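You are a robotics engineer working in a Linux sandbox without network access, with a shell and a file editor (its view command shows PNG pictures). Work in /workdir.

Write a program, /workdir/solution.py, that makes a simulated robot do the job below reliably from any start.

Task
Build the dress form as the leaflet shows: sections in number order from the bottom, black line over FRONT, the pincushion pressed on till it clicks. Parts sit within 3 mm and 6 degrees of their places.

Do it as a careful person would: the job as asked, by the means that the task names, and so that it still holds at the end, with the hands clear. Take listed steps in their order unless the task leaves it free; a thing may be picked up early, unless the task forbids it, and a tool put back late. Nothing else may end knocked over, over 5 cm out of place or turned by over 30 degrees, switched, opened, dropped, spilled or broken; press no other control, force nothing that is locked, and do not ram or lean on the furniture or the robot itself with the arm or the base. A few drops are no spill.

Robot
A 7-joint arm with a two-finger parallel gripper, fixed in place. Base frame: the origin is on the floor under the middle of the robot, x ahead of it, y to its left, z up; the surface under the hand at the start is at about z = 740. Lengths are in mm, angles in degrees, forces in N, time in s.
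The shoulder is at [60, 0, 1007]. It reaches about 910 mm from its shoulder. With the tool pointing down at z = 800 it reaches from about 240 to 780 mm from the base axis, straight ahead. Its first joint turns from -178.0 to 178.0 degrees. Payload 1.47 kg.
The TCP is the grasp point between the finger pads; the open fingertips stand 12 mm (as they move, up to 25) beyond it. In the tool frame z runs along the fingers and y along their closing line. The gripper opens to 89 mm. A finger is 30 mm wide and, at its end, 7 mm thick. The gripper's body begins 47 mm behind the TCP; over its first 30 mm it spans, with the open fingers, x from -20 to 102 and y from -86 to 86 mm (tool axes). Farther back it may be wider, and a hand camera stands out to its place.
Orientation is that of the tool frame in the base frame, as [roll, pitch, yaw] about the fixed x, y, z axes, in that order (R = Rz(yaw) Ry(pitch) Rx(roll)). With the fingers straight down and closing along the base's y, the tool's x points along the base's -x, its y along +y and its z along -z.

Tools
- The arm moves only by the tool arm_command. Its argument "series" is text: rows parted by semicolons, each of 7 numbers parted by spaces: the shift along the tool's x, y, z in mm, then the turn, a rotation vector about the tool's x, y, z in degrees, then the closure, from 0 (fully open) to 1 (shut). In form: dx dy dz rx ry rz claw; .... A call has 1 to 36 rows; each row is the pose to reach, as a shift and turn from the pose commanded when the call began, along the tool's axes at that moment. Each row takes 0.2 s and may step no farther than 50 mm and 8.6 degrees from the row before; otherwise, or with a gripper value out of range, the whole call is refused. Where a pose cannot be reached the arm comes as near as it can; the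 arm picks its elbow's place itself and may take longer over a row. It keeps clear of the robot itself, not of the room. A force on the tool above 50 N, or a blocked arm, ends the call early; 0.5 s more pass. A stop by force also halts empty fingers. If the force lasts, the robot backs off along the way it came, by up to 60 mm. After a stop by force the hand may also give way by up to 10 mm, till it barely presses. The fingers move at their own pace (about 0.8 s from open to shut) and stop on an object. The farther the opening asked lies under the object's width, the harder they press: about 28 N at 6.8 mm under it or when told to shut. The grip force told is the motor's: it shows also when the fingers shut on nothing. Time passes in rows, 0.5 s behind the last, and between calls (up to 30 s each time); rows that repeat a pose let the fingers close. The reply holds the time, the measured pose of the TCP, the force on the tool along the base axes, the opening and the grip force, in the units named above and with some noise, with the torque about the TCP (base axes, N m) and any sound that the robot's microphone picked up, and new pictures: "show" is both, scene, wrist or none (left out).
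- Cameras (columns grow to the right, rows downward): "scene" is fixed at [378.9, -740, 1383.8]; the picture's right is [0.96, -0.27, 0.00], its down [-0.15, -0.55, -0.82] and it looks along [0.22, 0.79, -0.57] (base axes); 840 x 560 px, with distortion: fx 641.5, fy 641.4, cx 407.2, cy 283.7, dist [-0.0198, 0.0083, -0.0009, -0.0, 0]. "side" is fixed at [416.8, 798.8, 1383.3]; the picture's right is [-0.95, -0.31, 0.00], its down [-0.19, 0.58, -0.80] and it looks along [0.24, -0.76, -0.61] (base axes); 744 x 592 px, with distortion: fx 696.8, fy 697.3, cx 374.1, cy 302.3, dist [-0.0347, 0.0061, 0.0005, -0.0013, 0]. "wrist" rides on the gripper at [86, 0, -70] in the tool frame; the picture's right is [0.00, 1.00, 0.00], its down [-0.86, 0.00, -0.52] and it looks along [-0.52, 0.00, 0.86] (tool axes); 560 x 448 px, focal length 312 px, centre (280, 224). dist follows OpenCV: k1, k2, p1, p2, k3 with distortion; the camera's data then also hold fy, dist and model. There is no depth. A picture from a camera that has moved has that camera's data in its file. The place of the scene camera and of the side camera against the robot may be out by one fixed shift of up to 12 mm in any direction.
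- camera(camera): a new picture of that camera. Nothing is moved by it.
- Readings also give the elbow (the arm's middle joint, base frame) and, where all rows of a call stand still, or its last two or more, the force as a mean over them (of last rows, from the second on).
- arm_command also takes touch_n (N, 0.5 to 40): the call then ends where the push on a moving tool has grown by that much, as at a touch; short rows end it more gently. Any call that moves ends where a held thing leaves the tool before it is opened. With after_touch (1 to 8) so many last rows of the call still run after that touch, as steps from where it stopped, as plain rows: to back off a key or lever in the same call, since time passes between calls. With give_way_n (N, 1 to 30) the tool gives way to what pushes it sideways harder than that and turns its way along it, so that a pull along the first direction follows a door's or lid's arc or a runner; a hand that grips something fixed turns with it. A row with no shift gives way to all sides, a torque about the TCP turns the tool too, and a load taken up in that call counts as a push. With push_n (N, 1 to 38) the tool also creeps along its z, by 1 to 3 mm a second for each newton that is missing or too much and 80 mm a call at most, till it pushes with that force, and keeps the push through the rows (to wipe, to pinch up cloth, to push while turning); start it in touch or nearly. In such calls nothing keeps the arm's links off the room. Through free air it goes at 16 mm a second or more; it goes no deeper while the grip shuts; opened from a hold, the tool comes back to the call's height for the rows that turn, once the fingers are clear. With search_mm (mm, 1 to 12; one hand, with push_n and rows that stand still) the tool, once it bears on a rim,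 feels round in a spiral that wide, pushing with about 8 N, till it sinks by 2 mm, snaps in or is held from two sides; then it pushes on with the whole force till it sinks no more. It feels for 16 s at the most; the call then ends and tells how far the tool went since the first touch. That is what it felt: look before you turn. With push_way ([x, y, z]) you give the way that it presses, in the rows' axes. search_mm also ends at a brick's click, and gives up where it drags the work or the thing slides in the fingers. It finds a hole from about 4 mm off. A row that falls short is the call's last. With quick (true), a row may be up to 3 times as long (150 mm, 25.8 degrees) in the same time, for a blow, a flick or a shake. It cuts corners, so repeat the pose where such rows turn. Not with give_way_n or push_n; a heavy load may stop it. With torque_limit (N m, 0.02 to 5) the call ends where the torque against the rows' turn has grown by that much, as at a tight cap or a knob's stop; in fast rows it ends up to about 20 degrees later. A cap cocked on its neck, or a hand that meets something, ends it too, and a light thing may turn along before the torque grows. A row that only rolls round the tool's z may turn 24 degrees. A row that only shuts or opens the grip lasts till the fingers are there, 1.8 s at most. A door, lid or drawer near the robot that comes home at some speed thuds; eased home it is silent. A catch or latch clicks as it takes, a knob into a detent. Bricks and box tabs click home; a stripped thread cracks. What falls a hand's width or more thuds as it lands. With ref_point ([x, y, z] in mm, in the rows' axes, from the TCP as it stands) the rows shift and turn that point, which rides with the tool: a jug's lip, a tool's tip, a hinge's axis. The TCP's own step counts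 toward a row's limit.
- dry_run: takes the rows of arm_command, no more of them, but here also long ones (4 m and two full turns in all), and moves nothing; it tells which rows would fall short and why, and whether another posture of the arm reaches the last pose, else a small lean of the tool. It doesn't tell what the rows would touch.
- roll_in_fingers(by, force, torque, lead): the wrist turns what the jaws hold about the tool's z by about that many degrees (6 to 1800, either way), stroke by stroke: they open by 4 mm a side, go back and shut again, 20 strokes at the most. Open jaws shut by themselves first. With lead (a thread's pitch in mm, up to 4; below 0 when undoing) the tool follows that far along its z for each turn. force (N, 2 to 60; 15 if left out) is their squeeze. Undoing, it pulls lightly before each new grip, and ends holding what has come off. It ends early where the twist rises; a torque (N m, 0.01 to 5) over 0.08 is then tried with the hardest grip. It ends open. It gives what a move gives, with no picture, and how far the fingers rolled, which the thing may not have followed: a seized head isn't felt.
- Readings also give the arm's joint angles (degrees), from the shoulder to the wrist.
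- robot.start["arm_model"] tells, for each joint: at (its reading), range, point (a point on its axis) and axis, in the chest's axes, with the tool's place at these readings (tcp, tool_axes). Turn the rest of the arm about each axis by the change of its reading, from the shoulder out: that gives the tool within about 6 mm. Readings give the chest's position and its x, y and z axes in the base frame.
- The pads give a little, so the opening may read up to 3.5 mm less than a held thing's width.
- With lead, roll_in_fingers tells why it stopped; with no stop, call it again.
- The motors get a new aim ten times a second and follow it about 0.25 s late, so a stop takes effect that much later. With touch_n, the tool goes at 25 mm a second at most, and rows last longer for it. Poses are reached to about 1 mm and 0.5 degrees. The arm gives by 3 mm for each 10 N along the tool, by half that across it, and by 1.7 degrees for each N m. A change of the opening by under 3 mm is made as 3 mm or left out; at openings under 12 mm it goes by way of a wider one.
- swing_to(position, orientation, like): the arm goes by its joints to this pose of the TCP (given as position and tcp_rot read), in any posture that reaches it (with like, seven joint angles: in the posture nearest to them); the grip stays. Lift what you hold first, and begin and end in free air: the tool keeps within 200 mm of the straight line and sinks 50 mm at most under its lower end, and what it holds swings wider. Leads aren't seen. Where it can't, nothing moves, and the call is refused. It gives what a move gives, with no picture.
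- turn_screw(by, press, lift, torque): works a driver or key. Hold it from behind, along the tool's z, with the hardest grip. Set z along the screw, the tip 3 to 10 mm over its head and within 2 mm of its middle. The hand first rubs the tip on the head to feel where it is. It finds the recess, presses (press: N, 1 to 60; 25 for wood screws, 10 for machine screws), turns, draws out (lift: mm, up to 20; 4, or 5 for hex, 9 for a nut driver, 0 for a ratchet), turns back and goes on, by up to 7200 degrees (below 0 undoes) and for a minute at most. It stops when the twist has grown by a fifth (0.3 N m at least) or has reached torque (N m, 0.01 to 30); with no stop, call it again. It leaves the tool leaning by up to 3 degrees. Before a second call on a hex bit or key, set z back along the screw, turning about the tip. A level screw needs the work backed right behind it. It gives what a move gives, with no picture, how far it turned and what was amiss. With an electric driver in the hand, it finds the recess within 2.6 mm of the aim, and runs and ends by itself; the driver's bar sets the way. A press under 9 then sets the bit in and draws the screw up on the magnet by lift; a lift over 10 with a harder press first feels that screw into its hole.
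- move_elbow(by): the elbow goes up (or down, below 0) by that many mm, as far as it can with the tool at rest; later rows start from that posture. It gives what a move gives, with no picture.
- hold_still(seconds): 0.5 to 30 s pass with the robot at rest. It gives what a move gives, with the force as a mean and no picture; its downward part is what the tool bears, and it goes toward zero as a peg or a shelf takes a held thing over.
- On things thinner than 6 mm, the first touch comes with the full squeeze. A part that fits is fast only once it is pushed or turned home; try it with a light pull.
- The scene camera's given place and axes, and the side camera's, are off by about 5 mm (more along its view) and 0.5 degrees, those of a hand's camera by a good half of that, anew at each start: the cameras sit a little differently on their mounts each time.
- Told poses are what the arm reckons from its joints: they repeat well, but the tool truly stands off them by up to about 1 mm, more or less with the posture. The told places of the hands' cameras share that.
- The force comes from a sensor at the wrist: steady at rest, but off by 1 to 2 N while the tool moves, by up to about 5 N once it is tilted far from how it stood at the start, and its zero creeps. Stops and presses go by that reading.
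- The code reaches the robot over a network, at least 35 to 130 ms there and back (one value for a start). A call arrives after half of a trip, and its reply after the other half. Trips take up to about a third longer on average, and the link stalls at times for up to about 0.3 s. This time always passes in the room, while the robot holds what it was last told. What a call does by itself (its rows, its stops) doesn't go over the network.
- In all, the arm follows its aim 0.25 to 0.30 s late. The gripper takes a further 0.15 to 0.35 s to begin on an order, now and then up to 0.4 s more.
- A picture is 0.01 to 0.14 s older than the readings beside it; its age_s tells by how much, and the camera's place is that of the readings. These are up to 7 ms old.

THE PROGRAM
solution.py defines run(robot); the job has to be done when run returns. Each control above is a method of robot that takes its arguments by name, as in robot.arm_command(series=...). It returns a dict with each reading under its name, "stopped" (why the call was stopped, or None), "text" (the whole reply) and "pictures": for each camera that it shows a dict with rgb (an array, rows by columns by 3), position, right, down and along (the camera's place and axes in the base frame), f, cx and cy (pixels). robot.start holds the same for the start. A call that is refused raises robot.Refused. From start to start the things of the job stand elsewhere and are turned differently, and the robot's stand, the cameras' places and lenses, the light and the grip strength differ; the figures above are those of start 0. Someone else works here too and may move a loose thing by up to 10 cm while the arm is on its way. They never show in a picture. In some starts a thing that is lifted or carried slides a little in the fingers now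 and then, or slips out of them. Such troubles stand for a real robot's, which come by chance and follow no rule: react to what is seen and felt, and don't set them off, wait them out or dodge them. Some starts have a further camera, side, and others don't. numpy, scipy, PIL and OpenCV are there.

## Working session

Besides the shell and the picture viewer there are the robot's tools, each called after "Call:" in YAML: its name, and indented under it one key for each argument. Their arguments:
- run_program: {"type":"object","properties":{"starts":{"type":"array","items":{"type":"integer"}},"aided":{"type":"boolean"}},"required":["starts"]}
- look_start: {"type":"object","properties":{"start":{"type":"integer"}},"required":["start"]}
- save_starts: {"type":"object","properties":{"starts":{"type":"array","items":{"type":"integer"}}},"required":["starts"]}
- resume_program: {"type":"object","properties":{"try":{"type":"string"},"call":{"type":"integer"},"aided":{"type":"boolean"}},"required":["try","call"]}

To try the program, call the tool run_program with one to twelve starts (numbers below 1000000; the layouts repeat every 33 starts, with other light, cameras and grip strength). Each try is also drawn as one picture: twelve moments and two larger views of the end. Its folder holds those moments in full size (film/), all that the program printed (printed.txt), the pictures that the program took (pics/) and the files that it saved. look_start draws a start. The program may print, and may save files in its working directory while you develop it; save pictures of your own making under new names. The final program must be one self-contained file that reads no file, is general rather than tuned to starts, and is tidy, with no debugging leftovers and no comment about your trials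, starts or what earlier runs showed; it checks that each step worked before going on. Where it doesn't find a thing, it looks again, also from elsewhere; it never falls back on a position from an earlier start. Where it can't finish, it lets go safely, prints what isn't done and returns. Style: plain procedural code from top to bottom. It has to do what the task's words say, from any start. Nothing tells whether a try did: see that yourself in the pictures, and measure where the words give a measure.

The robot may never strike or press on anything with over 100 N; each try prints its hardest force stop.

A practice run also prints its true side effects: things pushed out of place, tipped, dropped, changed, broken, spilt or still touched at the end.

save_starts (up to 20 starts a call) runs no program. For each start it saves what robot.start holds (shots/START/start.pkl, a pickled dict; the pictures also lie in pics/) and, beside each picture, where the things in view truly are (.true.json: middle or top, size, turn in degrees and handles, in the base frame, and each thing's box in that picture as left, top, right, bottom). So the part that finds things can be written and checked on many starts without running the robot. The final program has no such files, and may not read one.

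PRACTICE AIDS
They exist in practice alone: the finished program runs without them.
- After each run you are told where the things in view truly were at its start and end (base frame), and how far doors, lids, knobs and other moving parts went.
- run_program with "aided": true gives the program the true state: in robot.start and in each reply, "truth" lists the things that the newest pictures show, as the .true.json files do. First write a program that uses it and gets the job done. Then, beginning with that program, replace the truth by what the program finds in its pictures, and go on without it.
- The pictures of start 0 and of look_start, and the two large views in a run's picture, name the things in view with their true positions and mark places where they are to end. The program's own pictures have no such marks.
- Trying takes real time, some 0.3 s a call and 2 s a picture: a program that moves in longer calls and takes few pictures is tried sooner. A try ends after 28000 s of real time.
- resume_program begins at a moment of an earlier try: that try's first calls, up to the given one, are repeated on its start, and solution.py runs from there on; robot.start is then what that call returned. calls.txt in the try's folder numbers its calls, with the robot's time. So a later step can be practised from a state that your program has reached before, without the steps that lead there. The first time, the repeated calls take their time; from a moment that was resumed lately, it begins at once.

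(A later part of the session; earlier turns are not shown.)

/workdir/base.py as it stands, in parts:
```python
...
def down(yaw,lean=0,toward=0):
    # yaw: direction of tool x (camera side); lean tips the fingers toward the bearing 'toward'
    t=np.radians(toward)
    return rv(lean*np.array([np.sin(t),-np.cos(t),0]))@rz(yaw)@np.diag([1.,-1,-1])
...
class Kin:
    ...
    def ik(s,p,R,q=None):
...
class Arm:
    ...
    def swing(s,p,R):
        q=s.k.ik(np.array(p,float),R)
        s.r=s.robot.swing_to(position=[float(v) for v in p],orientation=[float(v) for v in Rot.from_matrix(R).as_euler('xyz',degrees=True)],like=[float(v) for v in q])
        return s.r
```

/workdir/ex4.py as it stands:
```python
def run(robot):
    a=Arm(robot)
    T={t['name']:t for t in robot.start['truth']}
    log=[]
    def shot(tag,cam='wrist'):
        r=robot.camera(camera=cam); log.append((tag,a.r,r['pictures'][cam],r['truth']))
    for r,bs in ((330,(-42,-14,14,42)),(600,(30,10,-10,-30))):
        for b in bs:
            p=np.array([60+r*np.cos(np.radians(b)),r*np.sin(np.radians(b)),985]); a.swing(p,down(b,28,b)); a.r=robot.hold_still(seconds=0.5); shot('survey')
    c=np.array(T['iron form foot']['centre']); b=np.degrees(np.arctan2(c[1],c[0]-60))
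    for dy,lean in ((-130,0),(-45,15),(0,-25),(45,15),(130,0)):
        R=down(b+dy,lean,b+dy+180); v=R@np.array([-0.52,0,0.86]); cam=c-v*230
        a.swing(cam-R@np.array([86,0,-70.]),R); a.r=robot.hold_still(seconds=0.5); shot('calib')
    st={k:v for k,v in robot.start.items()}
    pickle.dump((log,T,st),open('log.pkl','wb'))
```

Call:
run_program:
  starts: [0,1,2,3,4,5,6,7,8,9]
  aided: true

```text
start 0: the program crashed; ended at 0 s after 1 calls; force stops 0; side effects: none; picture: runs/006_start0/film.png
truly, at the start (base frame, mm): iron form foot middle [491.0, 11.0, 755.0], turned -41.0 degrees; form post middle [824.0, -211.0, 774.0], turned 6.0 degrees; form plate middle [477.0, 201.0, 753.0], turned 103.0 degrees; seat section middle [651.0, -100.0, 751.0], turned -87.0 degrees; hip section middle [672.0, 334.0, 751.0], turned -116.0 degrees; haunch section middle [548.0, -285.0, 751.0], turned -73.0 degrees; belly section middle [601.0, 197.0, 751.0], turned -75.0 degrees; waist section middle [736.0, -80.0, 751.0], turned 127.0 degrees; midriff section middle [570.0, -162.0, 751.0], turned -122.0 degrees; rib section middle [779.0, 337.0, 751.0], turned -74.0 degrees; bust section middle [667.0, -242.0, 751.0], turned -74.0 degrees; chest section middle [484.0, 309.0, 751.0], turned -109.0 degrees; shoulder section middle [705.0, 199.0, 751.0], turned -137.0 degrees; form neck middle [836.0, -285.0, 759.0], turned -46.0 degrees; neck ring middle [680.0, 61.0, 744.0], turned 144.0 degrees; red pincushion middle [777.0, 69.0, 754.0], turned -37.0 degrees
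truly, at the end (base frame, mm): iron form foot middle [491.0, 11.0, 755.0], turned -41.0 degrees; form post middle [824.0, -211.0, 774.0], turned 6.0 degrees; form plate middle [477.0, 201.0, 753.0], turned 103.0 degrees; seat section middle [651.0, -100.0, 751.0], turned -87.0 degrees; hip section middle [672.0, 334.0, 751.0], turned -116.0 degrees; haunch section middle [548.0, -285.0, 751.0], turned -73.0 degrees; belly section middle [601.0, 197.0, 751.0], turned -75.0 degrees; waist section middle [736.0, -80.0, 751.0], turned 127.0 degrees; midriff section middle [570.0, -162.0, 751.0], turned -122.0 degrees; rib section middle [779.0, 337.0, 751.0], turned -74.0 degrees; bust section middle [667.0, -242.0, 751.0], turned -74.0 degrees; chest section middle [484.0, 309.0, 751.0], turned -109.0 degrees; shoulder section middle [705.0, 199.0, 751.0], turned -137.0 degrees; form neck middle [836.0, -285.0, 759.0], turned -46.0 degrees; neck ring middle [680.0, 61.0, 744.0], turned 144.0 degrees; red pincushion middle [777.0, 69.0, 754.0], turned -37.0 degrees
Traceback (most recent call last):
  File "solution.py", line 66, in run
    p=np.array([60+r*np.cos(np.radians(b)),r*np.sin(np.radians(b)),985]); a.swing(p,down(b,28,b)); a.r=robot.hold_still(seconds=0.5); shot('survey')
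                                                                          ~~~~~~~^^^^^^^^^^^^^^^^
  File "solution.py", line 56, in swing
    s.r=s.robot.swing_to(position=[float(v) for v in p],orientation=[float(v) for v in Rot.from_matrix(R).as_euler('xyz',degrees=True)],like=[float(v) for v in q])
        ~~~~~~~~~~~~~~~~^^^^^^^^^^^^^^^^^^^^^^^^^^^^^^^^^^^^^^^^^^^^^^^^^^^^^^^^^^^^^^^^^^^^^^^^^^^^^^^^^^^^^^^^^^^^^^^^^^^^^^^^^^^^^^^^^^^^^^^^^^^^^^^^^^^^^^^^^^^
Refused: it found no way there; nothing moved

start 1: the program crashed; ended at 0 s after 1 calls; force stops 0; side effects: none; picture: runs/006_start1/film.png
truly, at the start (base frame, mm): iron form foot middle [504.0, -5.0, 755.0], turned -171.0 degrees; form post middle [758.0, -17.0, 774.0], turned 82.0 degrees; form plate middle [383.0, 121.0, 753.0], turned 179.0 degrees; seat section middle [588.0, -173.0, 751.0], turned -90.0 degrees; hip section middle [618.0, 236.0, 751.0], turned -92.0 degrees; haunch section middle [454.0, -291.0, 751.0], turned -106.0 degrees; belly section middle [595.0, 127.0, 751.0], turned -99.0 degrees; waist section middle [707.0, -91.0, 751.0], turned -121.0 degrees; midriff section middle [446.0, -114.0, 751.0], turned -90.0 degrees; rib section middle [612.0, 338.0, 751.0], turned -92.0 degrees; bust section middle [657.0, -327.0, 751.0], turned -95.0 degrees; chest section middle [473.0, 278.0, 751.0], turned 161.0 degrees; shoulder section middle [691.0, 94.0, 751.0], turned -71.0 degrees; form neck middle [793.0, -327.0, 759.0], turned -179.0 degrees; neck ring middle [630.0, -79.0, 744.0], turned 154.0 degrees; red pincushion middle [680.0, -9.0, 754.0], turned -171.0 degrees
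truly, at the end (base frame, mm): iron form foot middle [504.0, -5.0, 755.0], turned -171.0 degrees; form post middle [758.0, -17.0, 774.0], turned 82.0 degrees; form plate middle [383.0, 121.0, 753.0], turned 179.0 degrees; seat section middle [588.0, -173.0, 751.0], turned -90.0 degrees; hip section middle [618.0, 236.0, 751.0], turned -92.0 degrees; haunch section middle [454.0, -291.0, 751.0], turned -106.0 degrees; belly section middle [595.0, 127.0, 751.0], turned -99.0 degrees; waist section middle [707.0, -91.0, 751.0], turned -121.0 degrees; midriff section middle [446.0, -114.0, 751.0], turned -90.0 degrees; rib section middle [612.0, 338.0, 751.0], turned -92.0 degrees; bust section middle [657.0, -327.0, 751.0], turned -95.0 degrees; chest section middle [473.0, 278.0, 751.0], turned 161.0 degrees; shoulder section middle [691.0, 94.0, 751.0], turned -71.0 degrees; form neck middle [793.0, -327.0, 759.0], turned -179.0 degrees; neck ring middle [630.0, -79.0, 744.0], turned 154.0 degrees; red pincushion middle [680.0, -9.0, 754.0], turned -171.0 degrees
Traceback (most recent call last):
  File "solution.py", line 66, in run
    p=np.array([60+r*np.cos(np.radians(b)),r*np.sin(np.radians(b)),985]); a.swing(p,down(b,28,b)); a.r=robot.hold_still(seconds=0.5); shot('survey')
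                                                                          ~~~~~~~^^^^^^^^^^^^^^^^
  File "solution.py", line 56, in swing
    s.r=s.robot.swing_to(position=[float(v) for v in p],orientation=[float(v) for v in Rot.from_matrix(R).as_euler('xyz',degrees=True)],like=[float(v) for v in q])
        ~~~~~~~~~~~~~~~~^^^^^^^^^^^^^^^^^^^^^^^^^^^^^^^^^^^^^^^^^^^^^^^^^^^^^^^^^^^^^^^^^^^^^^^^^^^^^^^^^^^^^^^^^^^^^^^^^^^^^^^^^^^^^^^^^^^^^^^^^^^^^^^^^^^^^^^^^^^
Refused: it found no way there; nothing moved

start 2: the program crashed; ended at 0 s after 1 calls; force stops 0; side effects: none; picture: runs/006_start2/film.png
truly, at the start (base frame, mm): iron form foot middle [422.0, 58.0, 755.0], turned -2.0 degrees; form post middle [713.0, -265.0, 774.0], turned -168.0 degrees; form plate middle [358.0, 274.0, 753.0], turned 152.0 degrees; seat section middle [612.0, -80.0, 751.0], turned -93.0 degrees; hip section middle [629.0, 350.0, 751.0], turned -81.0 degrees; haunch section middle [457.0, -157.0, 751.0], turned -96.0 degrees; belly section middle [614.0, 102.0, 751.0], turned 104.0 degrees; waist section middle [722.0, -99.0, 751.0], turned -70.0 degrees; midriff section middle [590.0, 14.0, 751.0], turned -8.0 degrees; rib section middle [713.0, 366.0, 751.0], turned -98.0 degrees; bust section middle [608.0, -192.0, 751.0], turned -119.0 degrees; chest section middle [491.0, 294.0, 751.0], turned -60.0 degrees; shoulder section middle [727.0, 147.0, 751.0], turned 114.0 degrees; form neck middle [612.0, -312.0, 759.0], turned -79.0 degrees; neck ring middle [523.0, 164.0, 744.0], turned -115.0 degrees; red pincushion middle [694.0, 28.0, 754.0], turned -109.0 degrees
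truly, at the end (base frame, mm): iron form foot middle [422.0, 58.0, 755.0], turned -2.0 degrees; form post middle [713.0, -265.0, 774.0], turned -168.0 degrees; form plate middle [358.0, 274.0, 753.0], turned 152.0 degrees; seat section middle [612.0, -80.0, 751.0], turned -93.0 degrees; hip section middle [629.0, 350.0, 751.0], turned -81.0 degrees; haunch section middle [457.0, -157.0, 751.0], turned -96.0 degrees; belly section middle [614.0, 102.0, 751.0], turned 104.0 degrees; waist section middle [722.0, -99.0, 751.0], turned -70.0 degrees; midriff section middle [590.0, 14.0, 751.0], turned -8.0 degrees; rib section middle [713.0, 366.0, 751.0], turned -98.0 degrees; bust section middle [608.0, -192.0, 751.0], turned -119.0 degrees; chest section middle [491.0, 294.0, 751.0], turned -60.0 degrees; shoulder section middle [727.0, 147.0, 751.0], turned 114.0 degrees; form neck middle [612.0, -312.0, 759.0], turned -79.0 degrees; neck ring middle [523.0, 164.0, 744.0], turned -115.0 degrees; red pincushion middle [694.0, 28.0, 754.0], turned -109.0 degrees
Traceback (most recent call last):
  File "solution.py", line 66, in run
    p=np.array([60+r*np.cos(np.radians(b)),r*np.sin(np.radians(b)),985]); a.swing(p,down(b,28,b)); a.r=robot.hold_still(seconds=0.5); shot('survey')
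                                                                          ~~~~~~~^^^^^^^^^^^^^^^^
  File "solution.py", line 56, in swing
    s.r=s.robot.swing_to(position=[float(v) for v in p],orientation=[float(v) for v in Rot.from_matrix(R).as_euler('xyz',degrees=True)],like=[float(v) for v in q])
        ~~~~~~~~~~~~~~~~^^^^^^^^^^^^^^^^^^^^^^^^^^^^^^^^^^^^^^^^^^^^^^^^^^^^^^^^^^^^^^^^^^^^^^^^^^^^^^^^^^^^^^^^^^^^^^^^^^^^^^^^^^^^^^^^^^^^^^^^^^^^^^^^^^^^^^^^^^^
Refused: it found no way there; nothing moved

start 3: the program crashed; ended at 0 s after 1 calls; force stops 0; side effects: none; picture: runs/006_start3/film.png
truly, at the start (base frame, mm): iron form foot middle [589.0, 99.0, 755.0], turned -95.0 degrees; form post middle [758.0, -196.0, 774.0], turned -104.0 degrees; form plate middle [428.0, 116.0, 753.0], turned -11.0 degrees; seat section middle [669.0, -107.0, 751.0], turned -95.0 degrees; hip section middle [549.0, 235.0, 751.0], turned -131.0 degrees; haunch section middle [560.0, -217.0, 751.0], turned -34.0 degrees; belly section middle [641.0, 232.0, 751.0], turned -89.0 degrees; waist section middle [761.0, -33.0, 751.0], turned -108.0 degrees; midriff section middle [557.0, -50.0, 751.0], turned -127.0 degrees; rib section middle [781.0, 375.0, 751.0], turned -54.0 degrees; bust section middle [673.0, -223.0, 751.0], turned -72.0 degrees; chest section middle [639.0, 360.0, 751.0], turned -56.0 degrees; shoulder section middle [724.0, 226.0, 751.0], turned -76.0 degrees; form neck middle [859.0, -200.0, 759.0], turned -32.0 degrees; neck ring middle [711.0, 128.0, 744.0], turned -171.0 degrees; red pincushion middle [686.0, 16.0, 754.0], turned -149.0 degrees
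truly, at the end (base frame, mm): iron form foot middle [589.0, 99.0, 755.0], turned -95.0 degrees; form post middle [758.0, -196.0, 774.0], turned -104.0 degrees; form plate middle [428.0, 116.0, 753.0], turned -11.0 degrees; seat section middle [669.0, -107.0, 751.0], turned -95.0 degrees; hip section middle [549.0, 235.0, 751.0], turned -131.0 degrees; haunch section middle [560.0, -217.0, 751.0], turned -34.0 degrees; belly section middle [641.0, 232.0, 751.0], turned -89.0 degrees; waist section middle [761.0, -33.0, 751.0], turned -108.0 degrees; midriff section middle [557.0, -50.0, 751.0], turned -127.0 degrees; rib section middle [781.0, 375.0, 751.0], turned -54.0 degrees; bust section middle [673.0, -223.0, 751.0], turned -72.0 degrees; chest section middle [639.0, 360.0, 751.0], turned -56.0 degrees; shoulder section middle [724.0, 226.0, 751.0], turned -76.0 degrees; form neck middle [859.0, -200.0, 759.0], turned -32.0 degrees; neck ring middle [711.0, 128.0, 744.0], turned -171.0 degrees; red pincushion middle [686.0, 16.0, 754.0], turned -149.0 degrees
Traceback (most recent call last):
  File "solution.py", line 66, in run
    p=np.array([60+r*np.cos(np.radians(b)),r*np.sin(np.radians(b)),985]); a.swing(p,down(b,28,b)); a.r=robot.hold_still(seconds=0.5); shot('survey')
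                                                                          ~~~~~~~^^^^^^^^^^^^^^^^
  File "solution.py", line 56, in swing
    s.r=s.robot.swing_to(position=[float(v) for v in p],orientation=[float(v) for v in Rot.from_matrix(R).as_euler('xyz',degrees=True)],like=[float(v) for v in q])
        ~~~~~~~~~~~~~~~~^^^^^^^^^^^^^^^^^^^^^^^^^^^^^^^^^^^^^^^^^^^^^^^^^^^^^^^^^^^^^^^^^^^^^^^^^^^^^^^^^^^^^^^^^^^^^^^^^^^^^^^^^^^^^^^^^^^^^^^^^^^^^^^^^^^^^^^^^^^
Refused: it found no way there; nothing moved

start 4: the program crashed; ended at 0 s after 1 calls; force stops 0; side effects: none; picture: runs/006_start4/film.png
truly, at the start (base frame, mm): iron form foot middle [531.0, -28.0, 755.0], turned -79.0 degrees; form post middle [435.0, -33.0, 774.0], turned 25.0 degrees; form plate middle [531.0, 126.0, 753.0], turned 74.0 degrees; seat section middle [612.0, -163.0, 751.0], turned -54.0 degrees; hip section middle [622.0, 276.0, 751.0], turned -113.0 degrees; haunch section middle [404.0, -200.0, 751.0], turned 102.0 degrees; belly section middle [611.0, 130.0, 751.0], turned -95.0 degrees; waist section middle [628.0, -266.0, 751.0], turned -92.0 degrees; midriff section middle [501.0, -217.0, 751.0], turned -116.0 degrees; rib section middle [826.0, 271.0, 751.0], turned 137.0 degrees; bust section middle [507.0, -319.0, 751.0], turned -72.0 degrees; chest section middle [391.0, 242.0, 751.0], turned -50.0 degrees; shoulder section middle [704.0, 149.0, 751.0], turned -116.0 degrees; form neck middle [671.0, -54.0, 759.0], turned -70.0 degrees; neck ring middle [665.0, 31.0, 744.0], turned 68.0 degrees; red pincushion middle [726.0, 20.0, 754.0], turned 88.0 degrees
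truly, at the end (base frame, mm): iron form foot middle [531.0, -28.0, 755.0], turned -79.0 degrees; form post middle [435.0, -33.0, 774.0], turned 25.0 degrees; form plate middle [531.0, 126.0, 753.0], turned 74.0 degrees; seat section middle [612.0, -163.0, 751.0], turned -54.0 degrees; hip section middle [622.0, 276.0, 751.0], turned -113.0 degrees; haunch section middle [404.0, -200.0, 751.0], turned 102.0 degrees; belly section middle [611.0, 130.0, 751.0], turned -95.0 degrees; waist section middle [628.0, -266.0, 751.0], turned -92.0 degrees; midriff section middle [501.0, -217.0, 751.0], turned -116.0 degrees; rib section middle [826.0, 271.0, 751.0], turned 137.0 degrees; bust section middle [507.0, -319.0, 751.0], turned -72.0 degrees; chest section middle [391.0, 242.0, 751.0], turned -50.0 degrees; shoulder section middle [704.0, 149.0, 751.0], turned -116.0 degrees; form neck middle [671.0, -54.0, 759.0], turned -70.0 degrees; neck ring middle [665.0, 31.0, 744.0], turned 68.0 degrees; red pincushion middle [726.0, 20.0, 754.0], turned 88.0 degrees
Traceback (most recent call last):
  File "solution.py", line 66, in run
    p=np.array([60+r*np.cos(np.radians(b)),r*np.sin(np.radians(b)),985]); a.swing(p,down(b,28,b)); a.r=robot.hold_still(seconds=0.5); shot('survey')
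                                                                          ~~~~~~~^^^^^^^^^^^^^^^^
  File "solution.py", line 56, in swing
    s.r=s.robot.swing_to(position=[float(v) for v in p],orientation=[float(v) for v in Rot.from_matrix(R).as_euler('xyz',degrees=True)],like=[float(v) for v in q])
        ~~~~~~~~~~~~~~~~^^^^^^^^^^^^^^^^^^^^^^^^^^^^^^^^^^^^^^^^^^^^^^^^^^^^^^^^^^^^^^^^^^^^^^^^^^^^^^^^^^^^^^^^^^^^^^^^^^^^^^^^^^^^^^^^^^^^^^^^^^^^^^^^^^^^^^^^^^^
Refused: it found no way there; nothing moved

start 5: the program crashed; ended at 0 s after 1 calls; force stops 0; side effects: none; picture: runs/006_start5/film.png
truly, at the start (base frame, mm): iron form foot middle [473.0, -76.0, 755.0], turned -31.0 degrees; form post middle [710.0, 6.0, 774.0], turned 10.0 degrees; form plate middle [382.0, 98.0, 753.0], turned 23.0 degrees; seat section middle [607.0, -219.0, 751.0], turned -75.0 degrees; hip section middle [624.0, 258.0, 751.0], turned -85.0 degrees; haunch section middle [394.0, -289.0, 751.0], turned 38.0 degrees; belly section middle [577.0, 83.0, 751.0], turned -48.0 degrees; waist section middle [713.0, -210.0, 751.0], turned -64.0 degrees; midriff section middle [498.0, -201.0, 751.0], turned -96.0 degrees; rib section middle [749.0, 231.0, 751.0], turned -79.0 degrees; bust section middle [534.0, -316.0, 751.0], turned -8.0 degrees; chest section middle [486.0, 83.0, 751.0], turned -95.0 degrees; shoulder section middle [668.0, 137.0, 751.0], turned -89.0 degrees; form neck middle [744.0, -307.0, 759.0], turned 120.0 degrees; neck ring middle [626.0, -34.0, 744.0], turned -111.0 degrees; red pincushion middle [727.0, -61.0, 754.0], turned 118.0 degrees
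truly, at the end (base frame, mm): iron form foot middle [473.0, -76.0, 755.0], turned -31.0 degrees; form post middle [710.0, 6.0, 774.0], turned 10.0 degrees; form plate middle [382.0, 98.0, 753.0], turned 23.0 degrees; seat section middle [607.0, -219.0, 751.0], turned -75.0 degrees; hip section middle [624.0, 258.0, 751.0], turned -85.0 degrees; haunch section middle [394.0, -289.0, 751.0], turned 38.0 degrees; belly section middle [577.0, 83.0, 751.0], turned -48.0 degrees; waist section middle [713.0, -210.0, 751.0], turned -64.0 degrees; midriff section middle [498.0, -201.0, 751.0], turned -96.0 degrees; rib section middle [749.0, 231.0, 751.0], turned -79.0 degrees; bust section middle [534.0, -316.0, 751.0], turned -8.0 degrees; chest section middle [486.0, 83.0, 751.0], turned -95.0 degrees; shoulder section middle [668.0, 137.0, 751.0], turned -89.0 degrees; form neck middle [744.0, -307.0, 759.0], turned 120.0 degrees; neck ring middle [626.0, -34.0, 744.0], turned -111.0 degrees; red pincushion middle [727.0, -61.0, 754.0], turned 118.0 degrees
Traceback (most recent call last):
  File "solution.py", line 66, in run
    p=np.array([60+r*np.cos(np.radians(b)),r*np.sin(np.radians(b)),985]); a.swing(p,down(b,28,b)); a.r=robot.hold_still(seconds=0.5); shot('survey')
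                                                                          ~~~~~~~^^^^^^^^^^^^^^^^
  File "solution.py", line 56, in swing
    s.r=s.robot.swing_to(position=[float(v) for v in p],orientation=[float(v) for v in Rot.from_matrix(R).as_euler('xyz',degrees=True)],like=[float(v) for v in q])
        ~~~~~~~~~~~~~~~~^^^^^^^^^^^^^^^^^^^^^^^^^^^^^^^^^^^^^^^^^^^^^^^^^^^^^^^^^^^^^^^^^^^^^^^^^^^^^^^^^^^^^^^^^^^^^^^^^^^^^^^^^^^^^^^^^^^^^^^^^^^^^^^^^^^^^^^^^^^
Refused: it found no way there; nothing moved

start 6: the program crashed; ended at 0 s after 1 calls; force stops 0; side effects: none; picture: runs/006_start6/film.png
truly, at the start (base frame, mm): iron form foot middle [523.0, 16.0, 755.0], turned -23.0 degrees; form post middle [345.0, -7.0, 774.0], turned 67.0 degrees; form plate middle [444.0, 204.0, 753.0], turned -168.0 degrees; seat section middle [602.0, -132.0, 751.0], turned -90.0 degrees; hip section middle [622.0, 305.0, 751.0], turned -103.0 degrees; haunch section middle [442.0, -258.0, 751.0], turned -87.0 degrees; belly section middle [595.0, 164.0, 751.0], turned -129.0 degrees; waist section middle [681.0, -139.0, 751.0], turned -96.0 degrees; midriff section middle [512.0, -97.0, 751.0], turned 7.0 degrees; rib section middle [804.0, 291.0, 751.0], turned -99.0 degrees; bust section middle [593.0, -258.0, 751.0], turned -84.0 degrees; chest section middle [492.0, 310.0, 751.0], turned -63.0 degrees; shoulder section middle [688.0, 187.0, 751.0], turned -88.0 degrees; form neck middle [442.0, -145.0, 759.0], turned 14.0 degrees; neck ring middle [368.0, 53.0, 744.0], turned -22.0 degrees; red pincushion middle [658.0, 47.0, 754.0], turned 60.0 degrees
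truly, at the end (base frame, mm): iron form foot middle [523.0, 16.0, 755.0], turned -23.0 degrees; form post middle [345.0, -7.0, 774.0], turned 67.0 degrees; form plate middle [444.0, 204.0, 753.0], turned -168.0 degrees; seat section middle [602.0, -132.0, 751.0], turned -90.0 degrees; hip section middle [622.0, 305.0, 751.0], turned -103.0 degrees; haunch section middle [442.0, -258.0, 751.0], turned -87.0 degrees; belly section middle [595.0, 164.0, 751.0], turned -129.0 degrees; waist section middle [681.0, -139.0, 751.0], turned -96.0 degrees; midriff section middle [512.0, -97.0, 751.0], turned 7.0 degrees; rib section middle [804.0, 291.0, 751.0], turned -99.0 degrees; bust section middle [593.0, -258.0, 751.0], turned -84.0 degrees; chest section middle [492.0, 310.0, 751.0], turned -63.0 degrees; shoulder section middle [688.0, 187.0, 751.0], turned -88.0 degrees; form neck middle [442.0, -145.0, 759.0], turned 14.0 degrees; neck ring middle [368.0, 53.0, 744.0], turned -22.0 degrees; red pincushion middle [658.0, 47.0, 754.0], turned 60.0 degrees
Traceback (most recent call last):
  File "solution.py", line 66, in run
    p=np.array([60+r*np.cos(np.radians(b)),r*np.sin(np.radians(b)),985]); a.swing(p,down(b,28,b)); a.r=robot.hold_still(seconds=0.5); shot('survey')
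                                                                          ~~~~~~~^^^^^^^^^^^^^^^^
  File "solution.py", line 56, in swing
    s.r=s.robot.swing_to(position=[float(v) for v in p],orientation=[float(v) for v in Rot.from_matrix(R).as_euler('xyz',degrees=True)],like=[float(v) for v in q])
        ~~~~~~~~~~~~~~~~^^^^^^^^^^^^^^^^^^^^^^^^^^^^^^^^^^^^^^^^^^^^^^^^^^^^^^^^^^^^^^^^^^^^^^^^^^^^^^^^^^^^^^^^^^^^^^^^^^^^^^^^^^^^^^^^^^^^^^^^^^^^^^^^^^^^^^^^^^^
Refused: it found no way there; nothing moved

start 7: the program crashed; ended at 0 s after 1 calls; force stops 0; side effects: none; picture: runs/006_start7/film.png
truly, at the start (base frame, mm): iron form foot middle [540.0, 80.0, 755.0], turned -90.0 degrees; form post middle [861.0, -169.0, 774.0], turned 3.0 degrees; form plate middle [358.0, 141.0, 753.0], turned -43.0 degrees; seat section middle [616.0, -94.0, 751.0], turned -88.0 degrees; hip section middle [630.0, 349.0, 751.0], turned -101.0 degrees; haunch section middle [452.0, -226.0, 751.0], turned -106.0 degrees; belly section middle [580.0, 218.0, 751.0], turned -81.0 degrees; waist section middle [645.0, 0.0, 751.0], turned 4.0 degrees; midriff section middle [398.0, -11.0, 751.0], turned 58.0 degrees; rib section middle [755.0, 379.0, 751.0], turned -68.0 degrees; bust section middle [573.0, -280.0, 751.0], turned 39.0 degrees; chest section middle [428.0, 289.0, 751.0], turned -111.0 degrees; shoulder section middle [709.0, 234.0, 751.0], turned -111.0 degrees; form neck middle [716.0, -104.0, 759.0], turned -172.0 degrees; neck ring middle [678.0, 79.0, 744.0], turned 7.0 degrees; red pincushion middle [717.0, -2.0, 754.0], turned -71.0 degrees
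truly, at the end (base frame, mm): iron form foot middle [540.0, 80.0, 755.0], turned -90.0 degrees; form post middle [861.0, -169.0, 774.0], turned 3.0 degrees; form plate middle [358.0, 141.0, 753.0], turned -43.0 degrees; seat section middle [616.0, -94.0, 751.0], turned -88.0 degrees; hip section middle [630.0, 349.0, 751.0], turned -101.0 degrees; haunch section middle [452.0, -226.0, 751.0], turned -106.0 degrees; belly section middle [580.0, 218.0, 751.0], turned -81.0 degrees; waist section middle [645.0, 0.0, 751.0], turned 4.0 degrees; midriff section middle [398.0, -11.0, 751.0], turned 58.0 degrees; rib section middle [755.0, 379.0, 751.0], turned -68.0 degrees; bust section middle [573.0, -280.0, 751.0], turned 39.0 degrees; chest section middle [428.0, 289.0, 751.0], turned -111.0 degrees; shoulder section middle [709.0, 234.0, 751.0], turned -111.0 degrees; form neck middle [716.0, -104.0, 759.0], turned -172.0 degrees; neck ring middle [678.0, 79.0, 744.0], turned 7.0 degrees; red pincushion middle [717.0, -2.0, 754.0], turned -71.0 degrees
Traceback (most recent call last):
  File "solution.py", line 66, in run
    p=np.array([60+r*np.cos(np.radians(b)),r*np.sin(np.radians(b)),985]); a.swing(p,down(b,28,b)); a.r=robot.hold_still(seconds=0.5); shot('survey')
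                                                                          ~~~~~~~^^^^^^^^^^^^^^^^
  File "solution.py", line 56, in swing
    s.r=s.robot.swing_to(position=[float(v) for v in p],orientation=[float(v) for v in Rot.from_matrix(R).as_euler('xyz',degrees=True)],like=[float(v) for v in q])
        ~~~~~~~~~~~~~~~~^^^^^^^^^^^^^^^^^^^^^^^^^^^^^^^^^^^^^^^^^^^^^^^^^^^^^^^^^^^^^^^^^^^^^^^^^^^^^^^^^^^^^^^^^^^^^^^^^^^^^^^^^^^^^^^^^^^^^^^^^^^^^^^^^^^^^^^^^^^
Refused: it found no way there; nothing moved

start 8: the program crashed; ended at 0 s after 1 calls; force stops 0; side effects: none; picture: runs/006_start8/film.png
truly, at the start (base frame, mm): iron form foot middle [520.0, 34.0, 755.0], turned -9.0 degrees; form post middle [751.0, -110.0, 774.0], turned 44.0 degrees; form plate middle [481.0, 164.0, 753.0], turned 119.0 degrees; seat section middle [651.0, -123.0, 751.0], turned -81.0 degrees; hip section middle [671.0, 354.0, 751.0], turned -93.0 degrees; haunch section middle [495.0, -224.0, 751.0], turned -67.0 degrees; belly section middle [630.0, 223.0, 751.0], turned 66.0 degrees; waist section middle [662.0, -19.0, 751.0], turned -77.0 degrees; midriff section middle [469.0, -82.0, 751.0], turned -75.0 degrees; rib section middle [769.0, 351.0, 751.0], turned -68.0 degrees; bust section middle [599.0, -242.0, 751.0], turned -70.0 degrees; chest section middle [459.0, 301.0, 751.0], turned -86.0 degrees; shoulder section middle [731.0, 144.0, 751.0], turned -128.0 degrees; form neck middle [828.0, -246.0, 759.0], turned -145.0 degrees; neck ring middle [746.0, 236.0, 744.0], turned 134.0 degrees; red pincushion middle [750.0, -32.0, 754.0], turned -2.0 degrees
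truly, at the end (base frame, mm): iron form foot middle [520.0, 34.0, 755.0], turned -9.0 degrees; form post middle [751.0, -110.0, 774.0], turned 44.0 degrees; form plate middle [481.0, 164.0, 753.0], turned 119.0 degrees; seat section middle [651.0, -123.0, 751.0], turned -81.0 degrees; hip section middle [671.0, 354.0, 751.0], turned -93.0 degrees; haunch section middle [495.0, -224.0, 751.0], turned -67.0 degrees; belly section middle [630.0, 223.0, 751.0], turned 66.0 degrees; waist section middle [662.0, -19.0, 751.0], turned -77.0 degrees; midriff section middle [469.0, -82.0, 751.0], turned -75.0 degrees; rib section middle [769.0, 351.0, 751.0], turned -68.0 degrees; bust section middle [599.0, -242.0, 751.0], turned -70.0 degrees; chest section middle [459.0, 301.0, 751.0], turned -86.0 degrees; shoulder section middle [731.0, 144.0, 751.0], turned -128.0 degrees; form neck middle [828.0, -246.0, 759.0], turned -145.0 degrees; neck ring middle [746.0, 236.0, 744.0], turned 134.0 degrees; red pincushion middle [750.0, -32.0, 754.0], turned -2.0 degrees
Traceback (most recent call last):
  File "solution.py", line 66, in run
    p=np.array([60+r*np.cos(np.radians(b)),r*np.sin(np.radians(b)),985]); a.swing(p,down(b,28,b)); a.r=robot.hold_still(seconds=0.5); shot('survey')
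                                                                          ~~~~~~~^^^^^^^^^^^^^^^^
  File "solution.py", line 56, in swing
    s.r=s.robot.swing_to(position=[float(v) for v in p],orientation=[float(v) for v in Rot.from_matrix(R).as_euler('xyz',degrees=True)],like=[float(v) for v in q])
        ~~~~~~~~~~~~~~~~^^^^^^^^^^^^^^^^^^^^^^^^^^^^^^^^^^^^^^^^^^^^^^^^^^^^^^^^^^^^^^^^^^^^^^^^^^^^^^^^^^^^^^^^^^^^^^^^^^^^^^^^^^^^^^^^^^^^^^^^^^^^^^^^^^^^^^^^^^^
Refused: it found no way there; nothing moved

start 9: the program crashed; ended at 0 s after 1 calls; force stops 0; side effects: none; picture: runs/006_start9/film.png
truly, at the start (base frame, mm): iron form foot middle [553.0, -129.0, 755.0], turned 87.0 degrees; form post middle [457.0, -144.0, 774.0], turned 103.0 degrees; form plate middle [424.0, -24.0, 753.0], turned 115.0 degrees; seat section middle [595.0, -282.0, 751.0], turned -85.0 degrees; hip section middle [626.0, 180.0, 751.0], turned -89.0 degrees; haunch section middle [458.0, -380.0, 751.0], turned -92.0 degrees; belly section middle [539.0, 12.0, 751.0], turned -119.0 degrees; waist section middle [701.0, -235.0, 751.0], turned -90.0 degrees; midriff section middle [482.0, -253.0, 751.0], turned -104.0 degrees; rib section middle [708.0, 183.0, 751.0], turned -91.0 degrees; bust section middle [557.0, -396.0, 751.0], turned -119.0 degrees; chest section middle [474.0, 164.0, 751.0], turned -72.0 degrees; shoulder section middle [653.0, 27.0, 751.0], turned -85.0 degrees; form neck middle [654.0, -107.0, 759.0], turned 147.0 degrees; neck ring middle [703.0, -382.0, 744.0], turned 143.0 degrees; red pincushion middle [737.0, -120.0, 754.0], turned -146.0 degrees
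truly, at the end (base frame, mm): iron form foot middle [553.0, -129.0, 755.0], turned 87.0 degrees; form post middle [457.0, -144.0, 774.0], turned 103.0 degrees; form plate middle [424.0, -24.0, 753.0], turned 115.0 degrees; seat section middle [595.0, -282.0, 751.0], turned -85.0 degrees; hip section middle [626.0, 180.0, 751.0], turned -89.0 degrees; haunch section middle [458.0, -380.0, 751.0], turned -92.0 degrees; belly section middle [539.0, 12.0, 751.0], turned -119.0 degrees; waist section middle [701.0, -235.0, 751.0], turned -90.0 degrees; midriff section middle [482.0, -253.0, 751.0], turned -104.0 degrees; rib section middle [708.0, 183.0, 751.0], turned -91.0 degrees; bust section middle [557.0, -396.0, 751.0], turned -119.0 degrees; chest section middle [474.0, 164.0, 751.0], turned -72.0 degrees; shoulder section middle [653.0, 27.0, 751.0], turned -85.0 degrees; form neck middle [654.0, -107.0, 759.0], turned 147.0 degrees; neck ring middle [703.0, -382.0, 744.0], turned 143.0 degrees; red pincushion middle [737.0, -120.0, 754.0], turned -146.0 degrees
Traceback (most recent call last):
  File "solution.py", line 66, in run
    p=np.array([60+r*np.cos(np.radians(b)),r*np.sin(np.radians(b)),985]); a.swing(p,down(b,28,b)); a.r=robot.hold_still(seconds=0.5); shot('survey')
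                                                                          ~~~~~~~^^^^^^^^^^^^^^^^
  File "solution.py", line 56, in swing
    s.r=s.robot.swing_to(position=[float(v) for v in p],orientation=[float(v) for v in Rot.from_matrix(R).as_euler('xyz',degrees=True)],like=[float(v) for v in q])
        ~~~~~~~~~~~~~~~~^^^^^^^^^^^^^^^^^^^^^^^^^^^^^^^^^^^^^^^^^^^^^^^^^^^^^^^^^^^^^^^^^^^^^^^^^^^^^^^^^^^^^^^^^^^^^^^^^^^^^^^^^^^^^^^^^^^^^^^^^^^^^^^^^^^^^^^^^^^
Refused: it found no way there; nothing moved
```

```bash
cd /workdir; rm -rf runs/006_*; python3 - <<'E'
s=open('ex4.py').read()
s=s.replace("for r,bs in ((330,(-42,-14,14,42)),(600,(30,10,-10,-30))):","for r,ln,bs in ((420,10,(-45,-15,15,45)),(600,28,(30,10,-10,-30))):").replace("down(b,28,b)","down(b,ln,b)")
s=s.replace("        a.swing(cam-R@np.array([86,0,-70.]),R); a.r","        try: a.swing(cam-R@np.array([86,0,-70.]),R)\n        except Exception as e: print('refused',dy,a.k.ik(cam-R@np.array([86,0,-70.]),R)); continue\n        a.r")
open('ex4.py','w').write(s)
E
cat base.py ex4.py > solution.py
```

```text
(no output)
```

Call:
run_program:
  starts: [0,7]
  aided: true

```text
start 0: the program ran to its end; ended at 43 s after 39 calls; force stops 0; side effects: none; picture: runs/007_start0/film.png
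truly, at the start (base frame, mm): iron form foot middle [491.0, 11.0, 755.0], turned -41.0 degrees; form post middle [824.0, -211.0, 774.0], turned 6.0 degrees; form plate middle [477.0, 201.0, 753.0], turned 103.0 degrees; seat section middle [651.0, -100.0, 751.0], turned -87.0 degrees; hip section middle [672.0, 334.0, 751.0], turned -116.0 degrees; haunch section middle [548.0, -285.0, 751.0], turned -73.0 degrees; belly section middle [601.0, 197.0, 751.0], turned -75.0 degrees; waist section middle [736.0, -80.0, 751.0], turned 127.0 degrees; midriff section middle [570.0, -162.0, 751.0], turned -122.0 degrees; rib section middle [779.0, 337.0, 751.0], turned -74.0 degrees; bust section middle [667.0, -242.0, 751.0], turned -74.0 degrees; chest section middle [484.0, 309.0, 751.0], turned -109.0 degrees; shoulder section middle [705.0, 199.0, 751.0], turned -137.0 degrees; form neck middle [836.0, -285.0, 759.0], turned -46.0 degrees; neck ring middle [680.0, 61.0, 744.0], turned 144.0 degrees; red pincushion middle [777.0, 69.0, 754.0], turned -37.0 degrees
truly, at the end (base frame, mm): iron form foot middle [491.0, 11.0, 755.0], turned -41.0 degrees; form post middle [824.0, -211.0, 774.0], turned 6.0 degrees; form plate middle [477.0, 201.0, 753.0], turned 103.0 degrees; seat section middle [651.0, -100.0, 751.0], turned -87.0 degrees; hip section middle [672.0, 334.0, 751.0], turned -116.0 degrees; haunch section middle [548.0, -285.0, 751.0], turned -73.0 degrees; belly section middle [601.0, 197.0, 751.0], turned -75.0 degrees; waist section middle [736.0, -80.0, 751.0], turned 127.0 degrees; midriff section middle [570.0, -162.0, 751.0], turned -122.0 degrees; rib section middle [779.0, 337.0, 751.0], turned -74.0 degrees; bust section middle [667.0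, -242.0, 751.0], turned -74.0 degrees; chest section middle [484.0, 309.0, 751.0], turned -109.0 degrees; shoulder section middle [705.0, 199.0, 751.0], turned -137.0 degrees; form neck middle [836.0, -285.0, 759.0], turned -46.0 degrees; neck ring middle [680.0, 61.0, 744.0], turned 144.0 degrees; red pincushion middle [777.0, 69.0, 754.0], turned -37.0 degrees

start 7: the program ran to its end; ended at 48 s after 39 calls; force stops 0; side effects: none; picture: runs/007_start7/film.png
truly, at the start (base frame, mm): iron form foot middle [540.0, 80.0, 755.0], turned -90.0 degrees; form post middle [861.0, -169.0, 774.0], turned 3.0 degrees; form plate middle [358.0, 141.0, 753.0], turned -43.0 degrees; seat section middle [616.0, -94.0, 751.0], turned -88.0 degrees; hip section middle [630.0, 349.0, 751.0], turned -101.0 degrees; haunch section middle [452.0, -226.0, 751.0], turned -106.0 degrees; belly section middle [580.0, 218.0, 751.0], turned -81.0 degrees; waist section middle [645.0, 0.0, 751.0], turned 4.0 degrees; midriff section middle [398.0, -11.0, 751.0], turned 58.0 degrees; rib section middle [755.0, 379.0, 751.0], turned -68.0 degrees; bust section middle [573.0, -280.0, 751.0], turned 39.0 degrees; chest section middle [428.0, 289.0, 751.0], turned -111.0 degrees; shoulder section middle [709.0, 234.0, 751.0], turned -111.0 degrees; form neck middle [716.0, -104.0, 759.0], turned -172.0 degrees; neck ring middle [678.0, 79.0, 744.0], turned 7.0 degrees; red pincushion middle [717.0, -2.0, 754.0], turned -71.0 degrees
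truly, at the end (base frame, mm): iron form foot middle [540.0, 80.0, 755.0], turned -90.0 degrees; form post middle [861.0, -169.0, 774.0], turned 3.0 degrees; form plate middle [358.0, 141.0, 753.0], turned -43.0 degrees; seat section middle [616.0, -94.0, 751.0], turned -88.0 degrees; hip section middle [630.0, 349.0, 751.0], turned -101.0 degrees; haunch section middle [452.0, -226.0, 751.0], turned -106.0 degrees; belly section middle [580.0, 218.0, 751.0], turned -81.0 degrees; waist section middle [645.0, 0.0, 751.0], turned 4.0 degrees; midriff section middle [398.0, -11.0, 751.0], turned 58.0 degrees; rib section middle [755.0, 379.0, 751.0], turned -68.0 degrees; bust section middle [573.0, -280.0, 751.0], turned 39.0 degrees; chest section middle [428.0, 289.0, 751.0], turned -111.0 degrees; shoulder section middle [709.0, 234.0, 751.0], turned -111.0 degrees; form neck middle [716.0, -104.0, 759.0], turned -172.0 degrees; neck ring middle [678.0, 79.0, 744.0], turned 7.0 degrees; red pincushion middle [717.0, -2.0, 754.0], turned -71.0 degrees
```

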